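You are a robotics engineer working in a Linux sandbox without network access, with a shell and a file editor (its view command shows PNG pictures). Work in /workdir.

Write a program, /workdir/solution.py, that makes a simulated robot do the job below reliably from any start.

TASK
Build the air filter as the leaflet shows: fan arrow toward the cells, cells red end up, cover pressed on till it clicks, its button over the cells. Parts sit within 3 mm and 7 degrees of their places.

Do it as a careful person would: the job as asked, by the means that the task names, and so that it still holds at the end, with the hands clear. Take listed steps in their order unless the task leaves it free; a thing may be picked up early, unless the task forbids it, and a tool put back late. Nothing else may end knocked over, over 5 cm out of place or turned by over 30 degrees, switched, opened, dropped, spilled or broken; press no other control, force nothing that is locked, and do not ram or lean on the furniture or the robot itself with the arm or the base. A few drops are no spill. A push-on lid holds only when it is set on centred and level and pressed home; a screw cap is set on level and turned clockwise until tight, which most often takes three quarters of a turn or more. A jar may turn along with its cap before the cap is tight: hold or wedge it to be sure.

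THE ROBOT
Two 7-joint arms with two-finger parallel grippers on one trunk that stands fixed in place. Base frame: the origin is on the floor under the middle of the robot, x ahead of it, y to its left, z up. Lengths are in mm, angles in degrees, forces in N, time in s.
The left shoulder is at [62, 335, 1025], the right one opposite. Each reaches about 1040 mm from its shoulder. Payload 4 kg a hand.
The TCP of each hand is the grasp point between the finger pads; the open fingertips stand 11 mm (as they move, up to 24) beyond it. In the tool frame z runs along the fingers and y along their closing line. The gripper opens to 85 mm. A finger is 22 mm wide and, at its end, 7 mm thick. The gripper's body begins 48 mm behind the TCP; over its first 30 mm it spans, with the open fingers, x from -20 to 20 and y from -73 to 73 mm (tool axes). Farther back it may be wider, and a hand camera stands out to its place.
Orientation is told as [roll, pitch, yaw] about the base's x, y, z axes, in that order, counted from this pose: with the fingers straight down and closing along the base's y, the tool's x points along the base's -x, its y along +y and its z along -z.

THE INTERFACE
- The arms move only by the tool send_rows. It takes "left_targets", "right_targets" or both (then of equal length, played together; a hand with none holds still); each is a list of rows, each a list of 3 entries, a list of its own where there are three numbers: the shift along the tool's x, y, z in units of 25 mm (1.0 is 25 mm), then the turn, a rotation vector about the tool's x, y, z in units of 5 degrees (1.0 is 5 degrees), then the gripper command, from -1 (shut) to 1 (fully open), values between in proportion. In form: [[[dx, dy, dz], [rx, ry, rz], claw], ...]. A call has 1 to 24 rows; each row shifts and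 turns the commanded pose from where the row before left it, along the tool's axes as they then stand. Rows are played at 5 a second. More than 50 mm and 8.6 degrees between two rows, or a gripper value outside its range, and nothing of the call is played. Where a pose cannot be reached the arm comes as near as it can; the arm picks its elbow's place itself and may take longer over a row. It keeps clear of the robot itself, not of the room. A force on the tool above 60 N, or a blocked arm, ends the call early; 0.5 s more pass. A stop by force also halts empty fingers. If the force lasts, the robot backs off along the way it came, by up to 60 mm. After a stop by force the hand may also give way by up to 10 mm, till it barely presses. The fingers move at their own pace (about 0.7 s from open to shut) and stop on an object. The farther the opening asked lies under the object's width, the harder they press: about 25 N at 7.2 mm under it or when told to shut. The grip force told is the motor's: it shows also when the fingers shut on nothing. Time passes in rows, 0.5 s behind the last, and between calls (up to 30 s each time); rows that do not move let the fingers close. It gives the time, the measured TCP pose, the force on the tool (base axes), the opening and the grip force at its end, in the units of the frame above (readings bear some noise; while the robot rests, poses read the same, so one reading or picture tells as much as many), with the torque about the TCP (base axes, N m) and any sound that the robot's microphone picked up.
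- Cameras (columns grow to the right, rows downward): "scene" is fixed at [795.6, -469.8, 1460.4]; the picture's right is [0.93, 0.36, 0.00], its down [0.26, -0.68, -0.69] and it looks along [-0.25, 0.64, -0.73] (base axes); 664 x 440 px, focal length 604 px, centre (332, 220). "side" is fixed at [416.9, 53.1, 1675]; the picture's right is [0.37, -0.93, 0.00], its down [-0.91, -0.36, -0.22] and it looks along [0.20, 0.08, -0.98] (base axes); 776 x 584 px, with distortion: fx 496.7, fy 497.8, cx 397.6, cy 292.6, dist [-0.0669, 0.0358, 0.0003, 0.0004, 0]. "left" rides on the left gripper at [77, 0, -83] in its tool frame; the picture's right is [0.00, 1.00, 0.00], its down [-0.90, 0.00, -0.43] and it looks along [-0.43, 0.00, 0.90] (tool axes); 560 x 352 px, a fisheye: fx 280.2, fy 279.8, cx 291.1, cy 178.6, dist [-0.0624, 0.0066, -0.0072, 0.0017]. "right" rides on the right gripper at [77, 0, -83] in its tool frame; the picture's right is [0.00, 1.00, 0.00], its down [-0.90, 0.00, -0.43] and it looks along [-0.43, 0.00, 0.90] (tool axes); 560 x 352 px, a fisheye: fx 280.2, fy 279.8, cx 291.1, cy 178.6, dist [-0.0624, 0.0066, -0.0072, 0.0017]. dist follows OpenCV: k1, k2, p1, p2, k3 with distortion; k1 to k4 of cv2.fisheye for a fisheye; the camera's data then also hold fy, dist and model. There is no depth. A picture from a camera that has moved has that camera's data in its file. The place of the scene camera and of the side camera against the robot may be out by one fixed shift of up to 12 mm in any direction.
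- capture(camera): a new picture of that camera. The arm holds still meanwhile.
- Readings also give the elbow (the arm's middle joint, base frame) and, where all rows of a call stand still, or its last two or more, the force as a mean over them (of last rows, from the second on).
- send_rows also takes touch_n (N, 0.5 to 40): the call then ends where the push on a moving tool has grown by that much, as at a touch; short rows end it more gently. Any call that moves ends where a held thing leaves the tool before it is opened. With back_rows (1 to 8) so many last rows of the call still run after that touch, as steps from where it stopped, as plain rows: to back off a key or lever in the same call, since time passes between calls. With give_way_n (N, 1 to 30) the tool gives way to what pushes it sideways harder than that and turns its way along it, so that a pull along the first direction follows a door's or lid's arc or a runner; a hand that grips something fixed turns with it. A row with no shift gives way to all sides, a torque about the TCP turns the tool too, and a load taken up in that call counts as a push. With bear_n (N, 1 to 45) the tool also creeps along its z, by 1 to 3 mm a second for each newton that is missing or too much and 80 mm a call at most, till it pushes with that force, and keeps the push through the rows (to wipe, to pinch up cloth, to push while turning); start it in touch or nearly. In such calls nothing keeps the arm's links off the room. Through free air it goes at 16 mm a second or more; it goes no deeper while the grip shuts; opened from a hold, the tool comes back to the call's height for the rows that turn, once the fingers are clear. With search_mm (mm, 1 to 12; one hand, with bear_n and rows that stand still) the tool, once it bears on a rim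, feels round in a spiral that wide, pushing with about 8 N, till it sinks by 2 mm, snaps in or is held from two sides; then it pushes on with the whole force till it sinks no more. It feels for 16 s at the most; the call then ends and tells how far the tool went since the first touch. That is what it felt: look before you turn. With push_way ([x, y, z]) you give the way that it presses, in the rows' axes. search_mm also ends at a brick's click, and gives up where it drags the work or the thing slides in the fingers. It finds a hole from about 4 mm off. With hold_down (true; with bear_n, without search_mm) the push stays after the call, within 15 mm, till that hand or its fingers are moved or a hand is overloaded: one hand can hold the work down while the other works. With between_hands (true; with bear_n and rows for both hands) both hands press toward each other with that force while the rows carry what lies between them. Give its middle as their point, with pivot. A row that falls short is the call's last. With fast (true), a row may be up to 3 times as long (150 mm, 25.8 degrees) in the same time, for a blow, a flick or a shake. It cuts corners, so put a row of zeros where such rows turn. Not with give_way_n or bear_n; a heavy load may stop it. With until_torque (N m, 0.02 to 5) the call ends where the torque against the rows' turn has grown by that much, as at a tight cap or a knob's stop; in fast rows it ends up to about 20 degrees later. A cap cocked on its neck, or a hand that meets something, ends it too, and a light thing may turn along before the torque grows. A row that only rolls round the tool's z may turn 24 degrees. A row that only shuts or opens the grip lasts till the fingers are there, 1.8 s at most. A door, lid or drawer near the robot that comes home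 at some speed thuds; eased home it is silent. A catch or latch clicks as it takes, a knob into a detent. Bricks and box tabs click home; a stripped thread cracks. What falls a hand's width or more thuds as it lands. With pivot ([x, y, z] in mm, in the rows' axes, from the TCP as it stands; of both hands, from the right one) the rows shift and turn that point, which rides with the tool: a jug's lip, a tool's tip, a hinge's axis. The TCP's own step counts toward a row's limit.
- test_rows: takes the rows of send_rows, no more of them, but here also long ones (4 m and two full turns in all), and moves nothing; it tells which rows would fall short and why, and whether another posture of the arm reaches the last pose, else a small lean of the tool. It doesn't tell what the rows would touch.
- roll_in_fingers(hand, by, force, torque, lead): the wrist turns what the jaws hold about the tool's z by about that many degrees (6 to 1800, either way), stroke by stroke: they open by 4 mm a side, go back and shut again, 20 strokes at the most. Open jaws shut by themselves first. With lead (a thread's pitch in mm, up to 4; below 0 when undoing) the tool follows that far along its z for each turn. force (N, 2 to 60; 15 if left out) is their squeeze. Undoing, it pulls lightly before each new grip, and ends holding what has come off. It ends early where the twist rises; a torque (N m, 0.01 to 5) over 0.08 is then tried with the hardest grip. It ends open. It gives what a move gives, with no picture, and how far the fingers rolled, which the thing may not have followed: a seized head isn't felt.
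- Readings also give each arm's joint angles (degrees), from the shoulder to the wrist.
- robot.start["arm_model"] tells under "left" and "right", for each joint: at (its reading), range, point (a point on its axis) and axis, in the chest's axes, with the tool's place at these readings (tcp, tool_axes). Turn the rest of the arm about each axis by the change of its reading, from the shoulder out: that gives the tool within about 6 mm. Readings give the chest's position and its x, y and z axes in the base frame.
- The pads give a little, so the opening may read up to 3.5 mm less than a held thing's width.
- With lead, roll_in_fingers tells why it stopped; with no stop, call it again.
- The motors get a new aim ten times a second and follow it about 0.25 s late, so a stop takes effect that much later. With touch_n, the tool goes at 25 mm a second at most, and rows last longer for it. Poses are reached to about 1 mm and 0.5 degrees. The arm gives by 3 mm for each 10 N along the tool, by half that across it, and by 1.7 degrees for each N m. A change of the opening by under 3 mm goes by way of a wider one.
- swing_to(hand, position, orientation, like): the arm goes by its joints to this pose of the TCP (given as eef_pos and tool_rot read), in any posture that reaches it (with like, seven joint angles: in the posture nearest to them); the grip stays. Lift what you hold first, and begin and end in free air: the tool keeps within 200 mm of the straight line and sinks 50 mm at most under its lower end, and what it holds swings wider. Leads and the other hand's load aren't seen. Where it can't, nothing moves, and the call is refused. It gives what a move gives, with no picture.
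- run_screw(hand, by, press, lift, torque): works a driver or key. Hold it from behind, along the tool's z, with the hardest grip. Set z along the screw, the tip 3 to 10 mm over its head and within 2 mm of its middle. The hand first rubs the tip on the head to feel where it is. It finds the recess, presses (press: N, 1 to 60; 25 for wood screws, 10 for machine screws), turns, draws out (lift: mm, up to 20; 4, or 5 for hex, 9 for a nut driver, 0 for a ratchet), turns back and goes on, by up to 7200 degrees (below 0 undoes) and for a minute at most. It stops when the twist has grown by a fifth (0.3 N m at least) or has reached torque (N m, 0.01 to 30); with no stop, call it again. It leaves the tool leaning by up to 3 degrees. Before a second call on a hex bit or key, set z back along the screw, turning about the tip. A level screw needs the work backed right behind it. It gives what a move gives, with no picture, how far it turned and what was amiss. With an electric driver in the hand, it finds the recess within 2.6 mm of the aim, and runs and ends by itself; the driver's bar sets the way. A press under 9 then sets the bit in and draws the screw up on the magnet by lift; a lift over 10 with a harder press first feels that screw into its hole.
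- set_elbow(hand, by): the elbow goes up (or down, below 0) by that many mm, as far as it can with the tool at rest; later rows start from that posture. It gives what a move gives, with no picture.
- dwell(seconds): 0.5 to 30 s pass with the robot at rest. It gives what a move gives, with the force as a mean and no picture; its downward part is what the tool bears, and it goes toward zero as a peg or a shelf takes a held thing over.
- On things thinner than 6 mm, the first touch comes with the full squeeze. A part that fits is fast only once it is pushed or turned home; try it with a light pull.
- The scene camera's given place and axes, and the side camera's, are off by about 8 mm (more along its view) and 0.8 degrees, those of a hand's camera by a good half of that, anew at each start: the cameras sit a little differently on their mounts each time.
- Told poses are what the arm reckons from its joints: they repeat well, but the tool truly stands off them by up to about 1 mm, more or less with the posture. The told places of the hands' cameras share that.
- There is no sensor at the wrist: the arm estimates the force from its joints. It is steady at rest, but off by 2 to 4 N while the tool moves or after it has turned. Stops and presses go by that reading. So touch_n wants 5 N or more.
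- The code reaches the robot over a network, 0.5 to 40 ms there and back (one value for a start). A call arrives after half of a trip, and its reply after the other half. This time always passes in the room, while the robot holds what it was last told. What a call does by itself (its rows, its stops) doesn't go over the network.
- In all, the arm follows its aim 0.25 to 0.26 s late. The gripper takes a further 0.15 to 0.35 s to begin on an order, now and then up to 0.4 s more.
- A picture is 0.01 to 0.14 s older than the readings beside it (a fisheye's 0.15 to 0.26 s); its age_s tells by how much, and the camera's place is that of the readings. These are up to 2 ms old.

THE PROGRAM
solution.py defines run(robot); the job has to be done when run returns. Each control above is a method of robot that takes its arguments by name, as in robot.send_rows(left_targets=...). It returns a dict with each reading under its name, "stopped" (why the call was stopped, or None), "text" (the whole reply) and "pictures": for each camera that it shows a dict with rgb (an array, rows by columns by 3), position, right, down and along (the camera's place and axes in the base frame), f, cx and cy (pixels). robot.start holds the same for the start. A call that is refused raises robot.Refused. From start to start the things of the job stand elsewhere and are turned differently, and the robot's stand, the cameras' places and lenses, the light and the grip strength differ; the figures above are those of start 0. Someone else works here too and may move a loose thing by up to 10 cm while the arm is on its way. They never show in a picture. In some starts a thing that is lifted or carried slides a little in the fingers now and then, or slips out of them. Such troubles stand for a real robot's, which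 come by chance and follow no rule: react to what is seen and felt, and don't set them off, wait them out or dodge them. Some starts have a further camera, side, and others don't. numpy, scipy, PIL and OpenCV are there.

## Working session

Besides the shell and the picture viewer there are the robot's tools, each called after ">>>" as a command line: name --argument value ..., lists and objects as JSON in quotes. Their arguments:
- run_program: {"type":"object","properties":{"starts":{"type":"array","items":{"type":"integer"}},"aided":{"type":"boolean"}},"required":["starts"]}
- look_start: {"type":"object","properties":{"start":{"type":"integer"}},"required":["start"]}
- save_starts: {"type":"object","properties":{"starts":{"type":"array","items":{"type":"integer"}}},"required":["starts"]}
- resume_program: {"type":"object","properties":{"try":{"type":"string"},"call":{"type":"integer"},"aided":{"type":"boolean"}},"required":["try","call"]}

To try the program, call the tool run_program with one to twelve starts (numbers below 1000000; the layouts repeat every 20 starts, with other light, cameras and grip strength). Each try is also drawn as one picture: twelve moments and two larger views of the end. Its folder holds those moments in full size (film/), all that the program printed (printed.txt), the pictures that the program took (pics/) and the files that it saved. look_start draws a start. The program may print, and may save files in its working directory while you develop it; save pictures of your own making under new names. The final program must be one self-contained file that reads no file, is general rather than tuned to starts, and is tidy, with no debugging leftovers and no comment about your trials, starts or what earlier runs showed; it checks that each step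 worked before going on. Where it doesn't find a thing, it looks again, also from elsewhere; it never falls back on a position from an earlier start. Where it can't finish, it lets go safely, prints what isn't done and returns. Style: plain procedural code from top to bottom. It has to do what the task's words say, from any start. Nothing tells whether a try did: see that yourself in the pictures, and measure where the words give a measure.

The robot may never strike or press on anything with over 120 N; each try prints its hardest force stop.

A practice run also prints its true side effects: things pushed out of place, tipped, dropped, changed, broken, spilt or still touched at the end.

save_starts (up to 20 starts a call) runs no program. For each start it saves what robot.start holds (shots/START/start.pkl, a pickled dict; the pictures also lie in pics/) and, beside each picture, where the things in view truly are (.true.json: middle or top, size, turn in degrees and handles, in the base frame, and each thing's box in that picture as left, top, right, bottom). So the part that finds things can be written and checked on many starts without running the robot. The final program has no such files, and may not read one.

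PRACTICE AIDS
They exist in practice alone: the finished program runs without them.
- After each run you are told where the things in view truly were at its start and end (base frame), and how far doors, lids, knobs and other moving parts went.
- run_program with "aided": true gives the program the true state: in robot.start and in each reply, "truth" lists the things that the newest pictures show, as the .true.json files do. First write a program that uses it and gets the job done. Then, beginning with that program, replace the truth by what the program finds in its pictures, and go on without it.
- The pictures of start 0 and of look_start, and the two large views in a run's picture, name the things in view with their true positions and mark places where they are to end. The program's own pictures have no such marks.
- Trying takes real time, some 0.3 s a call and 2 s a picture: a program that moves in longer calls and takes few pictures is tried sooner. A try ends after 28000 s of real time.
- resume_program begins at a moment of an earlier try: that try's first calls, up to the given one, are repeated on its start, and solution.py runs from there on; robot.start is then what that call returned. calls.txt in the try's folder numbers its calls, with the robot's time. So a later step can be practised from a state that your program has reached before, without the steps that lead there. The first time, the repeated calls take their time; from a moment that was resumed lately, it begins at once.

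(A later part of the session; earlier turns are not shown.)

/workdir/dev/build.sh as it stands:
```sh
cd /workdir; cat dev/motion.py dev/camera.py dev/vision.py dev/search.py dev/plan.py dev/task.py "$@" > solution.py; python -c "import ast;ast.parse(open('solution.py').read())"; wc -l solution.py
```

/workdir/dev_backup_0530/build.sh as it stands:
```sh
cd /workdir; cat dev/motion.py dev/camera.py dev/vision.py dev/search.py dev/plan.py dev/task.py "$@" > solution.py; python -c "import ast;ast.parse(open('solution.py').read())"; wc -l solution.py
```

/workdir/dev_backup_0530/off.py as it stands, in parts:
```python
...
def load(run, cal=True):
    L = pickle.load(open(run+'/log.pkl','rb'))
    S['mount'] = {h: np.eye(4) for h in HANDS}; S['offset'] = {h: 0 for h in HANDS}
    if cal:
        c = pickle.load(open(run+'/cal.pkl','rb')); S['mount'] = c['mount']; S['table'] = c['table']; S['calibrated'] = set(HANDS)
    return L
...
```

>>> run_program --starts '[320,401,402,406,409]' --aided true

```text
start 320: the program ran to its end; ended at 508 s after 262 calls; force stops 0; side effects: none; picture: runs/023_start320/film.png
truly, at the start (base frame, mm): filter housing middle [629.0, -50.0, 743.0], turned 87.0 degrees; dust filter middle [495.0, 34.0, 750.0], turned -68.0 degrees; carbon block middle [471.0, 149.0, 750.0], turned 122.0 degrees; carbon block middle [740.0, 211.0, 750.0], turned 177.0 degrees; filter fan middle [670.0, 233.0, 750.0], turned 97.0 degrees; battery cell middle [609.0, 80.0, 748.0], turned 91.0 degrees; battery cell middle [750.0, -74.0, 748.0], turned -125.0 degrees; filter cover middle [781.0, 93.0, 745.0], turned -133.0 degrees; air filter leaflet middle [854.0, 303.0, 863.0], turned -45.0 degrees; yellow cloth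 middle [846.0, -246.0, 747.0], its own corners [[797.0, -245.0, 731.0], [872.0, -301.0, 731.0], [927.0, -258.0, 731.0], [819.0, -123.0, 731.0]], 27% lying open
truly, at the end (base frame, mm): filter housing middle [627.0, -57.0, 743.0], turned 87.0 degrees; dust filter middle [624.0, -113.0, 754.0], turned 88.0 degrees; carbon block middle [625.0, -93.0, 754.0], turned -93.0 degrees; carbon block middle [627.0, -70.0, 754.0], turned 87.0 degrees; filter fan middle [627.0, -48.0, 754.0], turned 87.0 degrees; battery cell middle [629.0, -27.0, 752.0], turned 94.0 degrees; battery cell middle [630.0, -4.0, 752.0], turned -56.0 degrees; filter cover middle [627.0, -57.0, 764.0], turned 87.0 degrees
348 LOST [ -12. -125.]
348 pick cell False 26.5 0.0
362 RELOCATE cell True 0.79 [752.46 -77.67 748.02] [0. 0. 1.]  err [1.5 0.3 0. ] tilt 0
437 JAM 2 8.46
454 PUT ASIDE
The air filter is built.

start 401: the program ran to its end; ended at 553 s after 276 calls; force stops 0; side effects: none; picture: runs/023_start401/film.png
truly, at the start (base frame, mm): filter housing middle [525.0, 183.0, 743.0], turned 114.0 degrees; dust filter middle [578.0, -112.0, 750.0], turned 170.0 degrees; carbon block middle [710.0, 121.0, 750.0], turned -124.0 degrees; carbon block middle [382.0, 144.0, 750.0], turned -125.0 degrees; filter fan middle [749.0, -66.0, 750.0], turned 57.0 degrees; battery cell middle [562.0, 39.0, 748.0], turned -12.0 degrees; battery cell middle [681.0, -131.0, 748.0], turned -119.0 degrees; filter cover middle [440.0, 23.0, 745.0], turned 132.0 degrees; air filter leaflet middle [820.0, 282.0, 863.0], turned -36.0 degrees; yellow cloth middle [811.0, -281.0, 747.0], its own corners [[762.0, -280.0, 731.0], [836.0, -336.0, 731.0], [891.0, -294.0,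 731.0], [784.0, -158.0, 731.0]], 27% lying open
truly, at the end (base frame, mm): filter housing middle [528.0, 182.0, 743.0], turned 114.0 degrees; dust filter middle [551.0, 130.0, 754.0], turned 114.0 degrees; carbon block middle [543.0, 148.0, 754.0], turned 114.0 degrees; carbon block middle [533.0, 170.0, 754.0], turned -66.0 degrees; filter fan middle [525.0, 190.0, 754.0], turned 114.0 degrees; battery cell middle [516.0, 209.0, 752.0], turned -111.0 degrees; battery cell middle [506.0, 231.0, 752.0], turned -16.0 degrees; filter cover middle [528.0, 182.0, 764.0], turned 114.0 degrees
377 pick cover False 85.2 0.0
380 pick cover False 85.2 0.1
411 JAM 0 8.2
416 JAM pressed False 3.6
420 sits cover False 0.0 0 [ -0.    0.  -20.7] err [-0.8  0.8 -0.1] tilt 0
449 RELOCATE cover True 0.86 [527.05 184.03 768.06] [-0.1 -0.   1. ] ASLANT err [0.1 0.  0.1] tilt 3
449 plan cover ('left', ('tip', 0), 9, 3)
The air filter is built.

start 402: the program ran to its end; ended at 487 s after 247 calls; force stops 0; side effects: none; picture: runs/023_start402/film.png
truly, at the start (base frame, mm): filter housing middle [623.0, -60.0, 743.0], turned 141.0 degrees; dust filter middle [385.0, -33.0, 750.0], turned -127.0 degrees; carbon block middle [671.0, 7.0, 750.0], turned -169.0 degrees; carbon block middle [612.0, 181.0, 750.0], turned 143.0 degrees; filter fan middle [432.0, 47.0, 750.0], turned -43.0 degrees; battery cell middle [544.0, -99.0, 748.0], turned 8.0 degrees; battery cell middle [677.0, -183.0, 748.0], turned -40.0 degrees; filter cover middle [563.0, 74.0, 745.0], turned 31.0 degrees; air filter leaflet middle [791.0, 251.0, 863.0], turned -47.0 degrees; yellow cloth middle [775.0, -317.0, 747.0], its own corners [[727.0, -315.0, 731.0], [801.0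, -371.0, 731.0], [856.0, -329.0, 731.0], [749.0, -194.0, 731.0]], 27% lying open
truly, at the end (base frame, mm): filter housing middle [624.0, -60.0, 743.0], turned 141.0 degrees; dust filter middle [668.0, -95.0, 754.0], turned 141.0 degrees; carbon block middle [652.0, -83.0, 754.0], turned 141.0 degrees; carbon block middle [634.0, -68.0, 754.0], turned 141.0 degrees; filter fan middle [617.0, -55.0, 754.0], turned 141.0 degrees; battery cell middle [600.0, -41.0, 752.0], turned -86.0 degrees; battery cell middle [583.0, -27.0, 752.0], turned -33.0 degrees; filter cover middle [624.0, -60.0, 764.0], turned 141.0 degrees
258 LOST [90. 62.]
273 RELOCATE fan True 0.73 [488.91 -25.32 749.97] [0. 0. 1.]  err [ 0.9 -0.3 -0. ] tilt 0
430 JAM 2 7.09
445 PUT ASIDE
The air filter is built.

start 406: the program ran to its end; ended at 409 s after 203 calls; force stops 0; side effects: none; picture: runs/023_start406/film.png
truly, at the start (base frame, mm): filter housing middle [655.0, -34.0, 743.0], turned -143.0 degrees; dust filter middle [416.0, -89.0, 750.0], turned -167.0 degrees; carbon block middle [665.0, 160.0, 750.0], turned -11.0 degrees; carbon block middle [618.0, 73.0, 750.0], turned 146.0 degrees; filter fan middle [588.0, 9.0, 750.0], turned -32.0 degrees; battery cell middle [478.0, -79.0, 748.0], turned -121.0 degrees; battery cell middle [629.0, -228.0, 748.0], turned 40.0 degrees; filter cover middle [483.0, 131.0, 745.0], turned 98.0 degrees; yellow cloth middle [775.0, -317.0, 747.0], its own corners [[727.0, -315.0, 731.0], [801.0, -371.0, 731.0], [856.0, -329.0, 731.0], [749.0, -194.0, 731.0]], 27% lying open
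truly, at the end (base frame, mm): filter housing middle [654.0, -34.0, 743.0], turned -142.0 degrees; dust filter middle [699.0, 0.0, 754.0], turned -142.0 degrees; carbon block middle [664.0, -27.0, 754.0], turned 38.0 degrees; carbon block middle [683.0, -12.0, 754.0], turned 38.0 degrees; filter fan middle [647.0, -40.0, 754.0], turned -142.0 degrees; battery cell middle [612.0, -67.0, 752.0], turned 47.0 degrees; battery cell middle [631.0, -53.0, 752.0], turned 141.0 degrees; filter cover middle [654.0, -34.0, 764.0], turned -142.0 degrees
397 JAM 0 -0.1
399 JAM pressed True -6.5
The air filter is built.

start 409: the program ran to its end; ended at 469 s after 237 calls; force stops 0; side effects: none; picture: runs/023_start409/film.png
truly, at the start (base frame, mm): filter housing middle [559.0, -95.0, 743.0], turned 73.0 degrees; dust filter middle [652.0, 127.0, 750.0], turned -87.0 degrees; carbon block middle [419.0, 31.0, 750.0], turned -44.0 degrees; carbon block middle [420.0, 165.0, 750.0], turned 141.0 degrees; filter fan middle [617.0, -186.0, 750.0], turned -129.0 degrees; battery cell middle [508.0, 0.0, 748.0], turned -7.0 degrees; battery cell middle [731.0, -204.0, 748.0], turned -175.0 degrees; filter cover middle [608.0, 69.0, 745.0], turned -52.0 degrees; air filter leaflet middle [785.0, 257.0, 863.0], turned -57.0 degrees
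truly, at the end (base frame, mm): filter housing middle [563.0, -91.0, 743.0], turned 73.0 degrees; dust filter middle [546.0, -145.0, 754.0], turned 72.0 degrees; carbon block middle [552.0, -126.0, 754.0], turned 74.0 degrees; carbon block middle [559.0, -103.0, 754.0], turned 73.0 degrees; filter fan middle [565.0, -82.0, 754.0], turned 73.0 degrees; battery cell middle [578.0, -40.0, 752.0], turned -92.0 degrees; battery cell middle [572.0, -62.0, 752.0], turned -75.0 degrees; filter cover middle [563.0, -91.0, 764.0], turned 73.0 degrees
396 JAM 2 7.2
416 PUT ASIDE
The air filter is built.
```

```bash
cd /workdir && for r in 023_start401 021_start200 021_start202 021_start205 021_start206 022_start213 022_start217; do echo $r; grep -E -B2 "pick (cover|fan|cell) False 8" runs/$r/notes.txt | grep -v PIC | cut -c1-120; python - <<EOF
import pickle, numpy as np
L=pickle.load(open('runs/$r/log.pkl','rb')); last=None
for i,p in enumerate(L):
    if p['state']['held'] and p['state']['held']['kind']=='cover': break
    for t in p['truth']:
        if t['name']=='filter cover':
            c=np.array(t['centre'])
            if last is not None and np.linalg.norm(c-last[0])>3: print('  cover truly moved between t',last[1],p['t'],c-last[0])
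            last=(c,p['t'])
EOF
done; sh dev/build.sh dev/debug.py
```

```text
023_start401
377 confirm cover True 0.87 82 err [-12.2  18.    0.4] tilt 0
377 pick cover False 85.2 0.0
--
380 confirm cover True 0.86 104 err [0.2 0.2 0.4] tilt 0
380 pick cover False 85.2 0.1
  cover truly moved between t 367.4 376.6 [ 51. -72.   0.]
021_start200
378 confirm cover True 0.83 75 err [-0.3 -1.   0.9] tilt 0
378 pick cover False 85.2 0.1
  cover truly moved between t 368.5 377.5 [-48. -35.   0.]
021_start202
403 confirm cover True 0.83 45 err [-0.9  0.8  1.3] tilt 0
403 pick cover False 85.3 0.1
  cover truly moved between t 99.6 110.0 [80. 43.  0.]
021_start205
375 confirm cover True 0.9 83 err [-0.2  1.   0.8] tilt 0
375 pick cover False 85.3 0.1
  cover truly moved between t 370.8 375.0 [39. 40.  0.]
021_start206
385 confirm cover True 0.91 111 err [-1.   0.5  0.7] tilt 0
385 pick cover False 85.2 0.1
  cover truly moved between t 374.9 384.7 [-56. -72.   0.]
022_start213
278 confirm fan True 0.74 122 err [-0.4  1.   0.3] tilt 0
278 pick fan False 85.3 0.0
--
315 confirm cell True 0.69 62 err [-0.7  0.7  0.8] tilt 0
315 pick cell False 85.3 0.1
022_start217
370 confirm cover True 0.75 108 err [-1.8  0.6 -0.2] tilt 0
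370 pick cover False 84.8 0.0
  cover truly moved between t 119.0 122.8 [20. 96.  0.]
1367 solution.py
```

>>> run_program --starts '[504,525,546,567,588,609,630,651,672,693,714,735]' --aided true

```text
start 504: the program ran to its end; ended at 595 s after 294 calls; force stops 0; side effects: none; picture: runs/024_start504/film.png
truly, at the start (base frame, mm): filter housing middle [613.0, 65.0, 743.0], turned 34.0 degrees; dust filter middle [363.0, 55.0, 750.0], turned 43.0 degrees; carbon block middle [540.0, -85.0, 750.0], turned -10.0 degrees; carbon block middle [453.0, -46.0, 750.0], turned -52.0 degrees; filter fan middle [642.0, 208.0, 750.0], turned 65.0 degrees; battery cell middle [616.0, -170.0, 748.0], turned 20.0 degrees; battery cell middle [747.0, -183.0, 748.0], turned -138.0 degrees; filter cover middle [466.0, 173.0, 745.0], turned 55.0 degrees; air filter leaflet middle [789.0, 271.0, 863.0], turned -46.0 degrees; yellow cloth middle [811.0, -281.0, 747.0], its own corners [[762.0, -280.0, 731.0], [836.0, -336.0, 731.0], [891.0, -294.0, 731.0], [784.0, -158.0, 731.0]], 27% lying open
truly, at the end (base frame, mm): filter housing middle [612.0, 65.0, 743.0], turned 35.0 degrees; dust filter middle [566.0, 33.0, 754.0], turned -146.0 degrees; carbon block middle [602.0, 58.0, 754.0], turned 35.0 degrees; carbon block middle [582.0, 44.0, 754.0], turned -147.0 degrees; filter fan middle [619.0, 70.0, 754.0], turned 34.0 degrees; battery cell middle [656.0, 95.0, 752.0], turned 161.0 degrees; battery cell middle [637.0, 82.0, 752.0], turned -96.0 degrees; filter cover middle [612.0, 65.0, 764.0], turned 35.0 degrees
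185 LOST [-68. -81.]
210 RELOCATE carbon block True 0.76 [581.45 -55.09 750.1 ] [0. 0. 1.]  err [-0.6 -1.1  0.1] tilt 0
323 LOST [30. 85.]
339 RELOCATE fan True 0.72 [637.98 205.37 750.1 ] [0. 0. 1.]  err [-0.   0.4  0.1] tilt 0
441 LOST [ -8. -64.]
463 RELOCATE cell True 0.72 [675.81  50.2  739.1 ] [-1.  0. -0.]  err [0.8 0.2 0.1] tilt 90
463 plan cell ('right', ('tip', -90), 147, 50)
The air filter is built.

start 525: the program ran to its end; ended at 465 s after 230 calls; force stops 0; side effects: none; picture: runs/024_start525/film.png
truly, at the start (base frame, mm): filter housing middle [635.0, 33.0, 743.0], turned 136.0 degrees; dust filter middle [610.0, -53.0, 750.0], turned 137.0 degrees; carbon block middle [631.0, 159.0, 750.0], turned 36.0 degrees; carbon block middle [519.0, -69.0, 750.0], turned 91.0 degrees; filter fan middle [501.0, -155.0, 750.0], turned 170.0 degrees; battery cell middle [520.0, 36.0, 748.0], turned -73.0 degrees; battery cell middle [556.0, -141.0, 748.0], turned 156.0 degrees; filter cover middle [511.0, 153.0, 745.0], turned -130.0 degrees; air filter leaflet middle [779.0, 264.0, 863.0], turned -53.0 degrees
truly, at the end (base frame, mm): filter housing middle [634.0, 30.0, 743.0], turned 136.0 degrees; dust filter middle [675.0, -9.0, 754.0], turned -43.0 degrees; carbon block middle [643.0, 22.0, 754.0], turned 136.0 degrees; carbon block middle [660.0, 5.0, 754.0], turned 136.0 degrees; filter fan middle [628.0, 36.0, 754.0], turned 136.0 degrees; battery cell middle [596.0, 67.0, 752.0], turned -163.0 degrees; battery cell middle [612.0, 52.0, 752.0], turned -151.0 degrees; filter cover middle [634.0, 30.0, 764.0], turned 136.0 degrees
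258 plan fan ('right', ('tip', 90), 141, 30)
266 pick fan False 84.9 0.0
398 LOST [172.  -1.]
398 pick cover False 62.1 0.1
414 RELOCATE cover True 0.87 [509.83 152.83 745.9 ] [0. 0. 1.]  err [-0.2  0.8  0.9] tilt 0
The air filter is built.

start 546: the program ran to its end; ended at 433 s after 206 calls; force stops 0; side effects: none; picture: runs/024_start546/film.png
truly, at the start (base frame, mm): filter housing middle [655.0, -34.0, 743.0], turned -143.0 degrees; dust filter middle [416.0, -89.0, 750.0], turned -167.0 degrees; carbon block middle [665.0, 160.0, 750.0], turned -11.0 degrees; carbon block middle [618.0, 73.0, 750.0], turned 146.0 degrees; filter fan middle [588.0, 9.0, 750.0], turned -32.0 degrees; battery cell middle [478.0, -79.0, 748.0], turned -121.0 degrees; battery cell middle [629.0, -228.0, 748.0], turned 40.0 degrees; filter cover middle [483.0, 131.0, 745.0], turned 98.0 degrees; yellow cloth middle [775.0, -317.0, 747.0], its own corners [[727.0, -315.0, 731.0], [801.0, -371.0, 731.0], [856.0, -329.0, 731.0], [749.0, -194.0, 731.0]], 27% lying open
truly, at the end (base frame, mm): filter housing middle [656.0, -33.0, 743.0], turned -143.0 degrees; dust filter middle [701.0, 1.0, 754.0], turned -143.0 degrees; carbon block middle [686.0, -11.0, 754.0], turned -143.0 degrees; carbon block middle [667.0, -25.0, 754.0], turned -143.0 degrees; filter fan middle [649.0, -38.0, 754.0], turned -143.0 degrees; battery cell middle [614.0, -65.0, 752.0], turned -150.0 degrees; battery cell middle [632.0, -51.0, 752.0], turned 137.0 degrees; filter cover middle [656.0, -33.0, 764.0], turned -143.0 degrees
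The air filter is built.

start 567: the program ran to its end; ended at 401 s after 214 calls; force stops 0; side effects: none; picture: runs/024_start567/film.png
truly, at the start (base frame, mm): filter housing middle [541.0, -80.0, 743.0], turned -118.0 degrees; dust filter middle [520.0, 144.0, 750.0], turned -130.0 degrees; carbon block middle [619.0, 152.0, 750.0], turned -147.0 degrees; carbon block middle [674.0, -165.0, 750.0], turned 95.0 degrees; filter fan middle [656.0, 96.0, 750.0], turned -15.0 degrees; battery cell middle [612.0, -132.0, 748.0], turned 104.0 degrees; battery cell middle [725.0, -314.0, 748.0], turned 66.0 degrees; filter cover middle [722.0, -8.0, 745.0], turned 177.0 degrees; air filter leaflet middle [824.0, 227.0, 863.0], turned -50.0 degrees
truly, at the end (base frame, mm): filter housing middle [542.0, -81.0, 743.0], turned -118.0 degrees; dust filter middle [567.0, -31.0, 754.0], turned -118.0 degrees; carbon block middle [547.0, -69.0, 754.0], turned 62.0 degrees; carbon block middle [558.0, -48.0, 754.0], turned 62.0 degrees; filter fan middle [538.0, -89.0, 754.0], turned -118.0 degrees; battery cell middle [517.0, -127.0, 752.0], turned -171.0 degrees; battery cell middle [527.0, -107.0, 752.0], turned 176.0 degrees; filter cover middle [542.0, -81.0, 764.0], turned -118.0 degrees
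The air filter is built.

start 588: the program ran to its end; ended at 588 s after 280 calls; force stops 0; side effects: none; picture: runs/024_start588/film.png
truly, at the start (base frame, mm): filter housing middle [683.0, 53.0, 743.0], turned 38.0 degrees; dust filter middle [399.0, 22.0, 750.0], turned 155.0 degrees; carbon block middle [346.0, 73.0, 750.0], turned -158.0 degrees; carbon block middle [588.0, -7.0, 750.0], turned 44.0 degrees; filter fan middle [591.0, 132.0, 750.0], turned -165.0 degrees; battery cell middle [538.0, 32.0, 748.0], turned -112.0 degrees; battery cell middle [687.0, -46.0, 748.0], turned 17.0 degrees; filter cover middle [482.0, 126.0, 745.0], turned 51.0 degrees; air filter leaflet middle [822.0, 290.0, 863.0], turned -51.0 degrees; yellow cloth middle [811.0, -281.0, 747.0], its own corners [[762.0, -280.0, 731.0], [836.0, -336.0, 731.0], [891.0, -294.0, 731.0], [784.0, -158.0, 731.0]], 27% lying open
truly, at the end (base frame, mm): filter housing middle [684.0, 53.0, 743.0], turned 37.0 degrees; dust filter middle [638.0, 19.0, 754.0], turned 37.0 degrees; carbon block middle [654.0, 31.0, 754.0], turned 37.0 degrees; carbon block middle [674.0, 45.0, 754.0], turned -143.0 degrees; filter fan middle [691.0, 58.0, 754.0], turned 36.0 degrees; battery cell middle [708.0, 71.0, 752.0], turned 125.0 degrees; battery cell middle [726.0, 84.0, 752.0], turned 94.0 degrees; filter cover middle [684.0, 53.0, 764.0], turned 37.0 degrees
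434 LOST [-118.  179.]
434 pick cover False 62.0 0.1
450 RELOCATE cover True 0.67 [519.38  92.46 757.34] [0. 1. 0.]  err [ 1.4 -0.5  0.3] tilt 90
450 plan cover ('left', ('tip', -90), 127, 40)
489 plan cover ('right', ('tip', 90), 128, 40)
538 pick cover False 85.2 0.1
The air filter is built.

start 609: the program ran to its end; ended at 477 s after 231 calls; force stops 0; side effects: none; picture: runs/024_start609/film.png
truly, at the start (base frame, mm): filter housing middle [559.0, -95.0, 743.0], turned 73.0 degrees; dust filter middle [652.0, 127.0, 750.0], turned -87.0 degrees; carbon block middle [419.0, 31.0, 750.0], turned -44.0 degrees; carbon block middle [420.0, 165.0, 750.0], turned 141.0 degrees; filter fan middle [617.0, -186.0, 750.0], turned -129.0 degrees; battery cell middle [508.0, 0.0, 748.0], turned -7.0 degrees; battery cell middle [731.0, -204.0, 748.0], turned -175.0 degrees; filter cover middle [608.0, 69.0, 745.0], turned -52.0 degrees; air filter leaflet middle [785.0, 257.0, 863.0], turned -57.0 degrees; yellow cloth middle [811.0, -281.0, 747.0], its own corners [[762.0, -280.0, 731.0], [836.0, -336.0, 731.0], [891.0, -294.0, 731.0], [784.0, -158.0, 731.0]], 27% lying open
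truly, at the end (base frame, mm): filter housing middle [562.0, -94.0, 743.0], turned 72.0 degrees; dust filter middle [545.0, -148.0, 754.0], turned 72.0 degrees; carbon block middle [551.0, -129.0, 754.0], turned 72.0 degrees; carbon block middle [559.0, -106.0, 754.0], turned 72.0 degrees; filter fan middle [565.0, -85.0, 754.0], turned 72.0 degrees; battery cell middle [579.0, -43.0, 752.0], turned -96.0 degrees; battery cell middle [571.0, -65.0, 752.0], turned -107.0 degrees; filter cover middle [562.0, -94.0, 764.0], turned 72.0 degrees
344 LOST [ -53. -195.]
344 pick cell False 26.1 0.0
358 RELOCATE cell True 0.62 [ 732.97 -200.23  749.16] [0. 0. 1.]  err [-0.   0.8  1.2] tilt 0
The air filter is built.

start 630: the program ran to its end; ended at 413 s after 211 calls; force stops 0; side effects: none; picture: runs/024_start630/film.png
truly, at the start (base frame, mm): filter housing middle [615.0, -78.0, 743.0], turned 105.0 degrees; dust filter middle [587.0, 50.0, 750.0], turned 56.0 degrees; carbon block middle [536.0, 99.0, 750.0], turned 80.0 degrees; carbon block middle [454.0, -53.0, 750.0], turned -107.0 degrees; filter fan middle [743.0, -125.0, 750.0], turned 131.0 degrees; battery cell middle [479.0, 89.0, 748.0], turned 24.0 degrees; battery cell middle [765.0, -59.0, 748.0], turned 41.0 degrees; filter cover middle [462.0, 194.0, 745.0], turned 76.0 degrees; air filter leaflet middle [742.0, 233.0, 863.0], turned -41.0 degrees; yellow cloth middle [811.0, -281.0, 747.0], its own corners [[762.0, -280.0, 731.0], [836.0, -336.0, 731.0], [891.0, -294.0, 731.0], [784.0, -158.0, 731.0]], 27% lying open
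truly, at the end (base frame, mm): filter housing middle [616.0, -79.0, 743.0], turned 106.0 degrees; dust filter middle [631.0, -133.0, 754.0], turned -74.0 degrees; carbon block middle [620.0, -91.0, 754.0], turned 106.0 degrees; carbon block middle [626.0, -114.0, 754.0], turned 106.0 degrees; filter fan middle [613.0, -71.0, 754.0], turned 105.0 degrees; battery cell middle [607.0, -50.0, 752.0], turned 30.0 degrees; battery cell middle [601.0, -28.0, 752.0], turned 122.0 degrees; filter cover middle [616.0, -79.0, 764.0], turned 106.0 degrees; air filter leaflet middle [742.0, 233.0, 863.0], turned -41.0 degrees
The air filter is built.

start 651: the program ran to its end; ended at 428 s after 221 calls; force stops 0; side effects: none; picture: runs/024_start651/film.png
truly, at the start (base frame, mm): filter housing middle [648.0, 196.0, 743.0], turned 133.0 degrees; dust filter middle [611.0, 70.0, 750.0], turned -45.0 degrees; carbon block middle [746.0, -47.0, 750.0], turned -107.0 degrees; carbon block middle [410.0, 51.0, 750.0], turned 18.0 degrees; filter fan middle [556.0, -84.0, 750.0], turned -8.0 degrees; battery cell middle [686.0, 25.0, 748.0], turned 47.0 degrees; battery cell middle [704.0, -139.0, 748.0], turned 154.0 degrees; filter cover middle [527.0, 116.0, 745.0], turned 4.0 degrees; air filter leaflet middle [851.0, 351.0, 863.0], turned -44.0 degrees
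truly, at the end (base frame, mm): filter housing middle [646.0, 198.0, 743.0], turned 133.0 degrees; dust filter middle [685.0, 157.0, 754.0], turned -47.0 degrees; carbon block middle [655.0, 189.0, 754.0], turned -47.0 degrees; carbon block middle [671.0, 171.0, 754.0], turned -47.0 degrees; filter fan middle [641.0, 205.0, 754.0], turned 133.0 degrees; battery cell middle [626.0, 220.0, 752.0], turned 59.0 degrees; battery cell middle [610.0, 237.0, 752.0], turned 148.0 degrees; filter cover middle [646.0, 198.0, 764.0], turned 133.0 degrees
168 plan carbon block ('right', ('tip', 0), 15, 12)
204 plan carbon block ('right', ('tip', 0), 15, 12)
The air filter is built.

start 672: the program ran to its end; ended at 404 s after 202 calls; force stops 0; side effects: none; picture: runs/024_start672/film.png
truly, at the start (base frame, mm): filter housing middle [556.0, 63.0, 743.0], turned -63.0 degrees; dust filter middle [507.0, 242.0, 750.0], turned -177.0 degrees; carbon block middle [701.0, 20.0, 750.0], turned -76.0 degrees; carbon block middle [657.0, -97.0, 750.0], turned 115.0 degrees; filter fan middle [724.0, 128.0, 750.0], turned 37.0 degrees; battery cell middle [486.0, -1.0, 748.0], turned 147.0 degrees; battery cell middle [794.0, -157.0, 748.0], turned 145.0 degrees; filter cover middle [667.0, 255.0, 745.0], turned -16.0 degrees
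truly, at the end (base frame, mm): filter housing middle [557.0, 64.0, 743.0], turned -63.0 degrees; dust filter middle [532.0, 114.0, 754.0], turned 117.0 degrees; carbon block middle [551.0, 75.0, 754.0], turned 117.0 degrees; carbon block middle [541.0, 96.0, 754.0], turned 117.0 degrees; filter fan middle [561.0, 56.0, 754.0], turned -63.0 degrees; battery cell middle [571.0, 37.0, 752.0], turned 55.0 degrees; battery cell middle [581.0, 16.0, 752.0], turned 60.0 degrees; filter cover middle [557.0, 64.0, 764.0], turned -64.0 degrees
The air filter is built.

start 693: the program ran to its end; ended at 460 s after 245 calls; force stops 0; side effects: none; picture: runs/024_start693/film.png
truly, at the start (base frame, mm): filter housing middle [702.0, -25.0, 743.0], turned -129.0 degrees; dust filter middle [545.0, 84.0, 750.0], turned -86.0 degrees; carbon block middle [723.0, 318.0, 750.0], turned -16.0 degrees; carbon block middle [529.0, 151.0, 750.0], turned -116.0 degrees; filter fan middle [737.0, -114.0, 750.0], turned 165.0 degrees; battery cell middle [636.0, 99.0, 748.0], turned -18.0 degrees; battery cell middle [790.0, 50.0, 748.0], turned -2.0 degrees; filter cover middle [733.0, 191.0, 745.0], turned 119.0 degrees; air filter leaflet middle [952.0, 341.0, 863.0], turned -45.0 degrees
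truly, at the end (base frame, mm): filter housing middle [702.0, -27.0, 743.0], turned -129.0 degrees; dust filter middle [737.0, 17.0, 754.0], turned -129.0 degrees; carbon block middle [710.0, -17.0, 754.0], turned -129.0 degrees; carbon block middle [725.0, 1.0, 754.0], turned -129.0 degrees; filter fan middle [697.0, -34.0, 754.0], turned -129.0 degrees; battery cell middle [683.0, -50.0, 752.0], turned 0.0 degrees; battery cell middle [669.0, -68.0, 752.0], turned 19.0 degrees; filter cover middle [702.0, -27.0, 764.0], turned -129.0 degrees
165 plan carbon block ('left', ('tip', 0), 2, 0)
202 plan carbon block ('left', ('tip', 0), 2, 0)
374 plan cover ('left', ('tip', 0), 1, 0)
The air filter is built.

start 714: the program ran to its end; ended at 508 s after 263 calls; force stops 0; side effects: none; picture: runs/024_start714/film.png
truly, at the start (base frame, mm): filter housing middle [700.0, 86.0, 743.0], turned -132.0 degrees; dust filter middle [515.0, 20.0, 750.0], turned 127.0 degrees; carbon block middle [608.0, 94.0, 750.0], turned 76.0 degrees; carbon block middle [589.0, 28.0, 750.0], turned 151.0 degrees; filter fan middle [740.0, -62.0, 750.0], turned 98.0 degrees; battery cell middle [580.0, 161.0, 748.0], turned 149.0 degrees; battery cell middle [664.0, -113.0, 748.0], turned -47.0 degrees; filter cover middle [565.0, 272.0, 745.0], turned -146.0 degrees; air filter leaflet middle [851.0, 328.0, 863.0], turned -45.0 degrees
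truly, at the end (base frame, mm): filter housing middle [699.0, 86.0, 743.0], turned -130.0 degrees; dust filter middle [736.0, 129.0, 754.0], turned -130.0 degrees; carbon block middle [707.0, 96.0, 754.0], turned -130.0 degrees; carbon block middle [723.0, 114.0, 754.0], turned -130.0 degrees; filter fan middle [694.0, 79.0, 754.0], turned -130.0 degrees; battery cell middle [665.0, 45.0, 752.0], turned -176.0 degrees; battery cell middle [680.0, 63.0, 752.0], turned -100.0 degrees; filter cover middle [699.0, 86.0, 764.0], turned -130.0 degrees
319 LOST [  21. -139.]
319 pick cell False 26.0 0.0
334 RELOCATE cell True 0.74 [550.88 144.81 740.09] [-1.  0. -0.]  err [-0.1  0.8  1.1] tilt 90
334 plan cell ('left', ('tip', 90), 127, 40)
384 plan cell ('left', ('tip', 90), 127, 40)
The air filter is built.

start 735: the program ran to its end; ended at 505 s after 244 calls; force stops 0; side effects: none; picture: runs/024_start735/film.png
truly, at the start (base frame, mm): filter housing middle [704.0, 163.0, 743.0], turned -7.0 degrees; dust filter middle [707.0, -3.0, 750.0], turned 114.0 degrees; carbon block middle [615.0, -42.0, 750.0], turned -67.0 degrees; carbon block middle [548.0, 195.0, 750.0], turned -158.0 degrees; filter fan middle [752.0, -89.0, 750.0], turned 165.0 degrees; battery cell middle [698.0, 69.0, 748.0], turned -7.0 degrees; battery cell middle [721.0, -153.0, 748.0], turned 110.0 degrees; filter cover middle [864.0, 33.0, 745.0], turned 171.0 degrees; yellow cloth middle [625.0, -372.0, 747.0], its own corners [[591.0, -337.0, 731.0], [604.0, -429.0, 731.0], [673.0, -438.0, 731.0], [693.0, -266.0, 731.0]], 27% lying open
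truly, at the end (base frame, mm): filter housing middle [708.0, 164.0, 743.0], turned -9.0 degrees; dust filter middle [653.0, 173.0, 754.0], turned 172.0 degrees; carbon block middle [673.0, 170.0, 754.0], turned -9.0 degrees; carbon block middle [696.0, 166.0, 754.0], turned 171.0 degrees; filter fan middle [717.0, 163.0, 754.0], turned -9.0 degrees; battery cell middle [739.0, 160.0, 752.0], turned -100.0 degrees; battery cell middle [761.0, 155.0, 752.0], turned 146.0 degrees; filter cover middle [708.0, 164.0, 764.0], turned -9.0 degrees; yellow cloth middle [625.0, -372.0, 747.0], its own corners [[591.0, -337.0, 731.0], [604.0, -429.0, 731.0], [673.0, -438.0, 731.0], [693.0, -266.0, 731.0]], 27% lying open
240 plan fan ('right', ('tip', 0), 10, 6)
424 plan cover ('left', ('tip', 0), 62, 30)
The air filter is built.
```

```bash
cd /workdir && sh dev/build.sh && awk 'length>120{print FNR": "length}' solution.py; grep -nE "DEV|truth|pickle|open\(|print\(|#" solution.py; python - <<'EOF'
import ast, collections, builtins, importlib.util
spec=importlib.util.spec_from_file_location('m','/workdir/solution.py'); b=importlib.util.module_from_spec(spec); spec.loader.exec_module(b)
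tree=ast.parse(open('/workdir/solution.py').read())
loads=collections.Counter(n.id for n in ast.walk(tree) if isinstance(n,ast.Name) and isinstance(n.ctx,ast.Load))
for n in tree.body:
    names=[n.name] if isinstance(n,ast.FunctionDef) else [t.id for x in getattr(n,'targets',[]) for t in ast.walk(x) if isinstance(t,ast.Name)]
    for nm in names:
        if not loads[nm]: print('unused top',nm)
    if isinstance(n,ast.FunctionDef):
        l={x.id for x in ast.walk(n) if isinstance(x,ast.Name) and isinstance(x.ctx,ast.Load)}
        st={x.id for x in ast.walk(n) if isinstance(x,ast.Name) and isinstance(x.ctx,ast.Store)}|{x.arg for x in ast.walk(n) if isinstance(x,ast.arg)}
        if st-l-{'_'}: print('unused local',n.name,st-l)
EOF
md5sum solution.py
```

```text
1300 solution.py
20:S = {}  # what the program knows of the robot and the table
23:# ---------------------------------------------------------------- geometry
90:# ---------------------------------------------------------------- moving the arms
231:# ---------------------------------------------------------------- the hand cameras
234:        "orange": (-42, 9, 0.3)}  # middle, half width, least strength
344:# ---------------------------------------------------------------- models of the parts
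438:# Each model holds a part's edges, its convex solids and points of known colour, in the part's frame.
464:# ---------------------------------------------------------------- fitting models to pictures
692:# ---------------------------------------------------------------- finding the parts
697:CLOSE_UPS = [(320, -20, 95), (250, 0, 85), (180, 20, 85), (110, 0, 85), (40, 0, 105)]  # twist, lean, height
885:# ---------------------------------------------------------------- choosing how to grip and where to put down
1030:# ---------------------------------------------------------------- picking and placing
1297:        print("The robot refused a move:", refusal)
1300:    print("Not fitted: " + ", ".join(missing) if missing else "The air filter is built.")
unused top run
c7c4f4a3159f20c5ce4a402c4120bbc1  solution.py
```

>>> run_program --starts '[1110,1111,1112,1113,1114,1115,1116,1117,1118,1119]'

```text
start 1110: the program ran to its end; ended at 481 s after 231 calls; force stops 0; side effects: none; picture: runs/025_start1110/film.png
truly, at the start (base frame, mm): filter housing middle [615.0, -78.0, 743.0], turned 105.0 degrees; dust filter middle [587.0, 50.0, 750.0], turned 56.0 degrees; carbon block middle [536.0, 99.0, 750.0], turned 80.0 degrees; carbon block middle [454.0, -53.0, 750.0], turned -107.0 degrees; filter fan middle [743.0, -125.0, 750.0], turned 131.0 degrees; battery cell middle [479.0, 89.0, 748.0], turned 24.0 degrees; battery cell middle [765.0, -59.0, 748.0], turned 41.0 degrees; filter cover middle [462.0, 194.0, 745.0], turned 76.0 degrees; air filter leaflet middle [742.0, 233.0, 863.0], turned -41.0 degrees
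truly, at the end (base frame, mm): filter housing middle [544.0, -85.0, 743.0], turned 107.0 degrees; dust filter middle [561.0, -139.0, 754.0], turned -73.0 degrees; carbon block middle [547.0, -97.0, 754.0], turned 106.0 degrees; carbon block middle [555.0, -120.0, 754.0], turned 107.0 degrees; filter fan middle [542.0, -77.0, 754.0], turned 107.0 degrees; battery cell middle [535.0, -56.0, 752.0], turned -134.0 degrees; battery cell middle [529.0, -35.0, 752.0], turned 121.0 degrees; filter cover middle [544.0, -85.0, 764.0], turned 107.0 degrees; air filter leaflet middle [742.0, 233.0, 863.0], turned -41.0 degrees
The air filter is built.

start 1111: the program ran to its end; ended at 599 s after 311 calls; force stops 0; side effects: none; picture: runs/025_start1111/film.png
truly, at the start (base frame, mm): filter housing middle [648.0, 196.0, 743.0], turned 133.0 degrees; dust filter middle [611.0, 70.0, 750.0], turned -45.0 degrees; carbon block middle [746.0, -47.0, 750.0], turned -107.0 degrees; carbon block middle [410.0, 51.0, 750.0], turned 18.0 degrees; filter fan middle [556.0, -84.0, 750.0], turned -8.0 degrees; battery cell middle [686.0, 25.0, 748.0], turned 47.0 degrees; battery cell middle [704.0, -139.0, 748.0], turned 154.0 degrees; filter cover middle [527.0, 116.0, 745.0], turned 4.0 degrees; air filter leaflet middle [851.0, 351.0, 863.0], turned -44.0 degrees; yellow cloth middle [846.0, -246.0, 747.0], its own corners [[797.0, -245.0, 731.0], [872.0, -301.0, 731.0], [927.0, -258.0, 731.0], [819.0, -123.0, 731.0]], 27% lying open
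truly, at the end (base frame, mm): filter housing middle [648.0, 195.0, 743.0], turned 134.0 degrees; dust filter middle [687.0, 155.0, 754.0], turned -46.0 degrees; carbon block middle [657.0, 186.0, 754.0], turned -46.0 degrees; carbon block middle [673.0, 170.0, 754.0], turned -46.0 degrees; filter fan middle [642.0, 201.0, 754.0], turned 135.0 degrees; battery cell middle [610.0, 233.0, 752.0], turned -20.0 degrees; battery cell middle [627.0, 217.0, 752.0], turned -159.0 degrees; filter cover middle [648.0, 195.0, 764.0], turned 134.0 degrees
The air filter is built.

start 1112: the program ran to its end; ended at 545 s after 200 calls; force stops 0; side effects: none; picture: runs/025_start1112/film.png
truly, at the start (base frame, mm): filter housing middle [556.0, 63.0, 743.0], turned -63.0 degrees; dust filter middle [507.0, 242.0, 750.0], turned -177.0 degrees; carbon block middle [701.0, 20.0, 750.0], turned -76.0 degrees; carbon block middle [657.0, -97.0, 750.0], turned 115.0 degrees; filter fan middle [724.0, 128.0, 750.0], turned 37.0 degrees; battery cell middle [486.0, -1.0, 748.0], turned 147.0 degrees; battery cell middle [794.0, -157.0, 748.0], turned 145.0 degrees; filter cover middle [667.0, 255.0, 745.0], turned -16.0 degrees; air filter leaflet middle [878.0, 346.0, 863.0], turned -46.0 degrees
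truly, at the end (base frame, mm): filter housing middle [556.0, 63.0, 743.0], turned -63.0 degrees; dust filter middle [516.0, 202.0, 736.0], turned -138.0 degrees; carbon block middle [701.0, 20.0, 750.0], turned -76.0 degrees; carbon block middle [657.0, -97.0, 750.0], turned 115.0 degrees; filter fan middle [724.0, 128.0, 750.0], turned 37.0 degrees; battery cell middle [486.0, -1.0, 748.0], turned 147.0 degrees; battery cell middle [794.0, -157.0, 748.0], turned 145.0 degrees; filter cover middle [667.0, 255.0, 745.0], turned -16.0 degrees
Not fitted: dust filter, carbon block, carbon block, fan, cell, cell, cover

start 1113: the program ran to its end; ended at 513 s after 261 calls; force stops 0; side effects: none; picture: runs/025_start1113/film.png
truly, at the start (base frame, mm): filter housing middle [702.0, -25.0, 743.0], turned -129.0 degrees; dust filter middle [545.0, 84.0, 750.0], turned -86.0 degrees; carbon block middle [723.0, 318.0, 750.0], turned -16.0 degrees; carbon block middle [529.0, 151.0, 750.0], turned -116.0 degrees; filter fan middle [737.0, -114.0, 750.0], turned 165.0 degrees; battery cell middle [636.0, 99.0, 748.0], turned -18.0 degrees; battery cell middle [790.0, 50.0, 748.0], turned -2.0 degrees; filter cover middle [733.0, 191.0, 745.0], turned 119.0 degrees
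truly, at the end (base frame, mm): filter housing middle [700.0, -27.0, 743.0], turned -128.0 degrees; dust filter middle [735.0, 17.0, 754.0], turned -128.0 degrees; carbon block middle [708.0, -16.0, 754.0], turned 51.0 degrees; carbon block middle [723.0, 2.0, 754.0], turned -128.0 degrees; filter fan middle [694.0, -34.0, 754.0], turned -128.0 degrees; battery cell middle [681.0, -50.0, 752.0], turned 2.0 degrees; battery cell middle [667.0, -68.0, 752.0], turned 20.0 degrees; filter cover middle [700.0, -27.0, 764.0], turned -128.0 degrees
The air filter is built.

start 1114: the program ran to its end; ended at 423 s after 219 calls; force stops 0; side effects: none; picture: runs/025_start1114/film.png
truly, at the start (base frame, mm): filter housing middle [700.0, 86.0, 743.0], turned -132.0 degrees; dust filter middle [515.0, 20.0, 750.0], turned 127.0 degrees; carbon block middle [608.0, 94.0, 750.0], turned 76.0 degrees; carbon block middle [589.0, 28.0, 750.0], turned 151.0 degrees; filter fan middle [740.0, -62.0, 750.0], turned 98.0 degrees; battery cell middle [580.0, 161.0, 748.0], turned 149.0 degrees; battery cell middle [664.0, -113.0, 748.0], turned -47.0 degrees; filter cover middle [565.0, 272.0, 745.0], turned -146.0 degrees; yellow cloth middle [846.0, -246.0, 747.0], its own corners [[797.0, -245.0, 731.0], [872.0, -301.0, 731.0], [927.0, -258.0, 731.0], [819.0, -123.0, 731.0]], 27% lying open
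truly, at the end (base frame, mm): filter housing middle [700.0, 86.0, 743.0], turned -132.0 degrees; dust filter middle [738.0, 128.0, 754.0], turned -132.0 degrees; carbon block middle [708.0, 95.0, 754.0], turned -132.0 degrees; carbon block middle [725.0, 113.0, 754.0], turned -132.0 degrees; filter fan middle [694.0, 79.0, 754.0], turned -132.0 degrees; battery cell middle [680.0, 64.0, 752.0], turned -104.0 degrees; battery cell middle [665.0, 46.0, 752.0], turned 96.0 degrees; filter cover middle [700.0, 86.0, 764.0], turned -131.0 degrees
The air filter is built.

start 1115: the program ran to its end; ended at 458 s after 244 calls; force stops 0; side effects: none; picture: runs/025_start1115/film.png
truly, at the start (base frame, mm): filter housing middle [704.0, 163.0, 743.0], turned -7.0 degrees; dust filter middle [707.0, -3.0, 750.0], turned 114.0 degrees; carbon block middle [615.0, -42.0, 750.0], turned -67.0 degrees; carbon block middle [548.0, 195.0, 750.0], turned -158.0 degrees; filter fan middle [752.0, -89.0, 750.0], turned 165.0 degrees; battery cell middle [698.0, 69.0, 748.0], turned -7.0 degrees; battery cell middle [721.0, -153.0, 748.0], turned 110.0 degrees; filter cover middle [864.0, 33.0, 745.0], turned 171.0 degrees; yellow cloth middle [625.0, -372.0, 747.0], its own corners [[591.0, -337.0, 731.0], [604.0, -429.0, 731.0], [673.0, -438.0, 731.0], [693.0, -266.0, 731.0]], 27% lying open
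truly, at the end (base frame, mm): filter housing middle [706.0, 163.0, 743.0], turned -6.0 degrees; dust filter middle [650.0, 170.0, 754.0], turned 174.0 degrees; carbon block middle [670.0, 167.0, 754.0], turned -6.0 degrees; carbon block middle [694.0, 164.0, 754.0], turned 174.0 degrees; filter fan middle [715.0, 162.0, 754.0], turned -6.0 degrees; battery cell middle [736.0, 160.0, 752.0], turned -99.0 degrees; battery cell middle [759.0, 157.0, 752.0], turned 147.0 degrees; filter cover middle [706.0, 163.0, 764.0], turned -6.0 degrees; yellow cloth middle [625.0, -372.0, 747.0], its own corners [[591.0, -337.0, 731.0], [604.0, -429.0, 731.0], [673.0, -438.0, 731.0], [693.0, -266.0, 731.0]], 27% lying open
The air filter is built.

start 1116: the program ran to its end; ended at 410 s after 206 calls; force stops 0; side effects: none; picture: runs/025_start1116/film.png
truly, at the start (base frame, mm): filter housing middle [673.0, -80.0, 743.0], turned -171.0 degrees; dust filter middle [359.0, 150.0, 750.0], turned 36.0 degrees; carbon block middle [556.0, 61.0, 750.0], turned -30.0 degrees; carbon block middle [695.0, 117.0, 750.0], turned 148.0 degrees; filter fan middle [554.0, -48.0, 750.0], turned 73.0 degrees; battery cell middle [402.0, 104.0, 748.0], turned -146.0 degrees; battery cell middle [576.0, -133.0, 748.0], turned -66.0 degrees; filter cover middle [520.0, 145.0, 745.0], turned -144.0 degrees; air filter leaflet middle [816.0, 287.0, 863.0], turned -48.0 degrees
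truly, at the end (base frame, mm): filter housing middle [675.0, -81.0, 743.0], turned -171.0 degrees; dust filter middle [731.0, -73.0, 754.0], turned 9.0 degrees; carbon block middle [711.0, -76.0, 754.0], turned -171.0 degrees; carbon block middle [687.0, -79.0, 754.0], turned -171.0 degrees; filter fan middle [666.0, -83.0, 754.0], turned -171.0 degrees; battery cell middle [646.0, -86.0, 752.0], turned -167.0 degrees; battery cell middle [623.0, -90.0, 752.0], turned -70.0 degrees; filter cover middle [675.0, -81.0, 764.0], turned -171.0 degrees
The air filter is built.

start 1117: the program ran to its end; ended at 477 s after 236 calls; force stops 0; side effects: none; picture: runs/025_start1117/film.png
truly, at the start (base frame, mm): filter housing middle [569.0, -80.0, 743.0], turned 80.0 degrees; dust filter middle [379.0, 105.0, 750.0], turned -174.0 degrees; carbon block middle [424.0, 158.0, 750.0], turned 37.0 degrees; carbon block middle [425.0, -14.0, 750.0], turned -68.0 degrees; filter fan middle [709.0, -60.0, 750.0], turned 95.0 degrees; battery cell middle [780.0, 55.0, 748.0], turned 101.0 degrees; battery cell middle [638.0, -211.0, 748.0], turned -137.0 degrees; filter cover middle [646.0, 75.0, 745.0], turned -58.0 degrees; air filter leaflet middle [788.0, 262.0, 863.0], turned -43.0 degrees; yellow cloth middle [811.0, -281.0, 747.0], its own corners [[762.0, -280.0, 731.0], [836.0, -336.0, 731.0], [891.0, -294.0, 731.0], [784.0, -158.0, 731.0]], 27% lying open
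truly, at the end (base frame, mm): filter housing middle [567.0, -78.0, 743.0], turned 81.0 degrees; dust filter middle [558.0, -133.0, 754.0], turned 81.0 degrees; carbon block middle [565.0, -90.0, 754.0], turned -99.0 degrees; carbon block middle [561.0, -114.0, 754.0], turned 81.0 degrees; filter fan middle [568.0, -69.0, 754.0], turned 81.0 degrees; battery cell middle [575.0, -25.0, 752.0], turned -146.0 degrees; battery cell middle [572.0, -48.0, 752.0], turned 162.0 degrees; filter cover middle [567.0, -78.0, 764.0], turned 81.0 degrees
The air filter is built.

start 1118: the program ran to its end; ended at 424 s after 208 calls; force stops 0; side effects: none; picture: runs/025_start1118/film.png
truly, at the start (base frame, mm): filter housing middle [526.0, 36.0, 743.0], turned -128.0 degrees; dust filter middle [355.0, 121.0, 750.0], turned -77.0 degrees; carbon block middle [538.0, -135.0, 750.0], turned 67.0 degrees; carbon block middle [470.0, 195.0, 750.0], turned -92.0 degrees; filter fan middle [705.0, -126.0, 750.0], turned 52.0 degrees; battery cell middle [597.0, -7.0, 748.0], turned -60.0 degrees; battery cell middle [681.0, -28.0, 748.0], turned -164.0 degrees; filter cover middle [668.0, 163.0, 745.0], turned -73.0 degrees; air filter leaflet middle [834.0, 298.0, 863.0], turned -45.0 degrees; yellow cloth middle [811.0, -281.0, 747.0], its own corners [[762.0, -280.0, 731.0], [836.0, -336.0, 731.0], [891.0, -294.0, 731.0], [784.0, -158.0, 731.0]], 27% lying open
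truly, at the end (base frame, mm): filter housing middle [528.0, 37.0, 743.0], turned -126.0 degrees; dust filter middle [561.0, 83.0, 754.0], turned 54.0 degrees; carbon block middle [535.0, 47.0, 754.0], turned 54.0 degrees; carbon block middle [549.0, 67.0, 754.0], turned -126.0 degrees; filter fan middle [522.0, 30.0, 754.0], turned -126.0 degrees; battery cell middle [510.0, 13.0, 752.0], turned -150.0 degrees; battery cell middle [496.0, -6.0, 752.0], turned -53.0 degrees; filter cover middle [528.0, 37.0, 764.0], turned -126.0 degrees
The air filter is built.

start 1119: the program ran to its end; ended at 392 s after 212 calls; force stops 0; side effects: none; picture: runs/025_start1119/film.png
truly, at the start (base frame, mm): filter housing middle [549.0, 18.0, 743.0], turned -174.0 degrees; dust filter middle [490.0, 109.0, 750.0], turned 111.0 degrees; carbon block middle [686.0, 244.0, 750.0], turned -22.0 degrees; carbon block middle [443.0, 146.0, 750.0], turned -65.0 degrees; filter fan middle [705.0, -61.0, 750.0], turned 156.0 degrees; battery cell middle [679.0, 50.0, 748.0], turned 139.0 degrees; battery cell middle [729.0, -203.0, 748.0], turned 127.0 degrees; filter cover middle [587.0, 194.0, 745.0], turned -17.0 degrees; air filter leaflet middle [838.0, 324.0, 863.0], turned -48.0 degrees
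truly, at the end (base frame, mm): filter housing middle [549.0, 17.0, 743.0], turned -174.0 degrees; dust filter middle [605.0, 23.0, 754.0], turned -174.0 degrees; carbon block middle [562.0, 18.0, 754.0], turned 6.0 degrees; carbon block middle [586.0, 21.0, 754.0], turned 6.0 degrees; filter fan middle [540.0, 16.0, 754.0], turned -174.0 degrees; battery cell middle [497.0, 12.0, 752.0], turned 133.0 degrees; battery cell middle [519.0, 14.0, 752.0], turned -164.0 degrees; filter cover middle [549.0, 17.0, 764.0], turned -174.0 degrees
The air filter is built.
```

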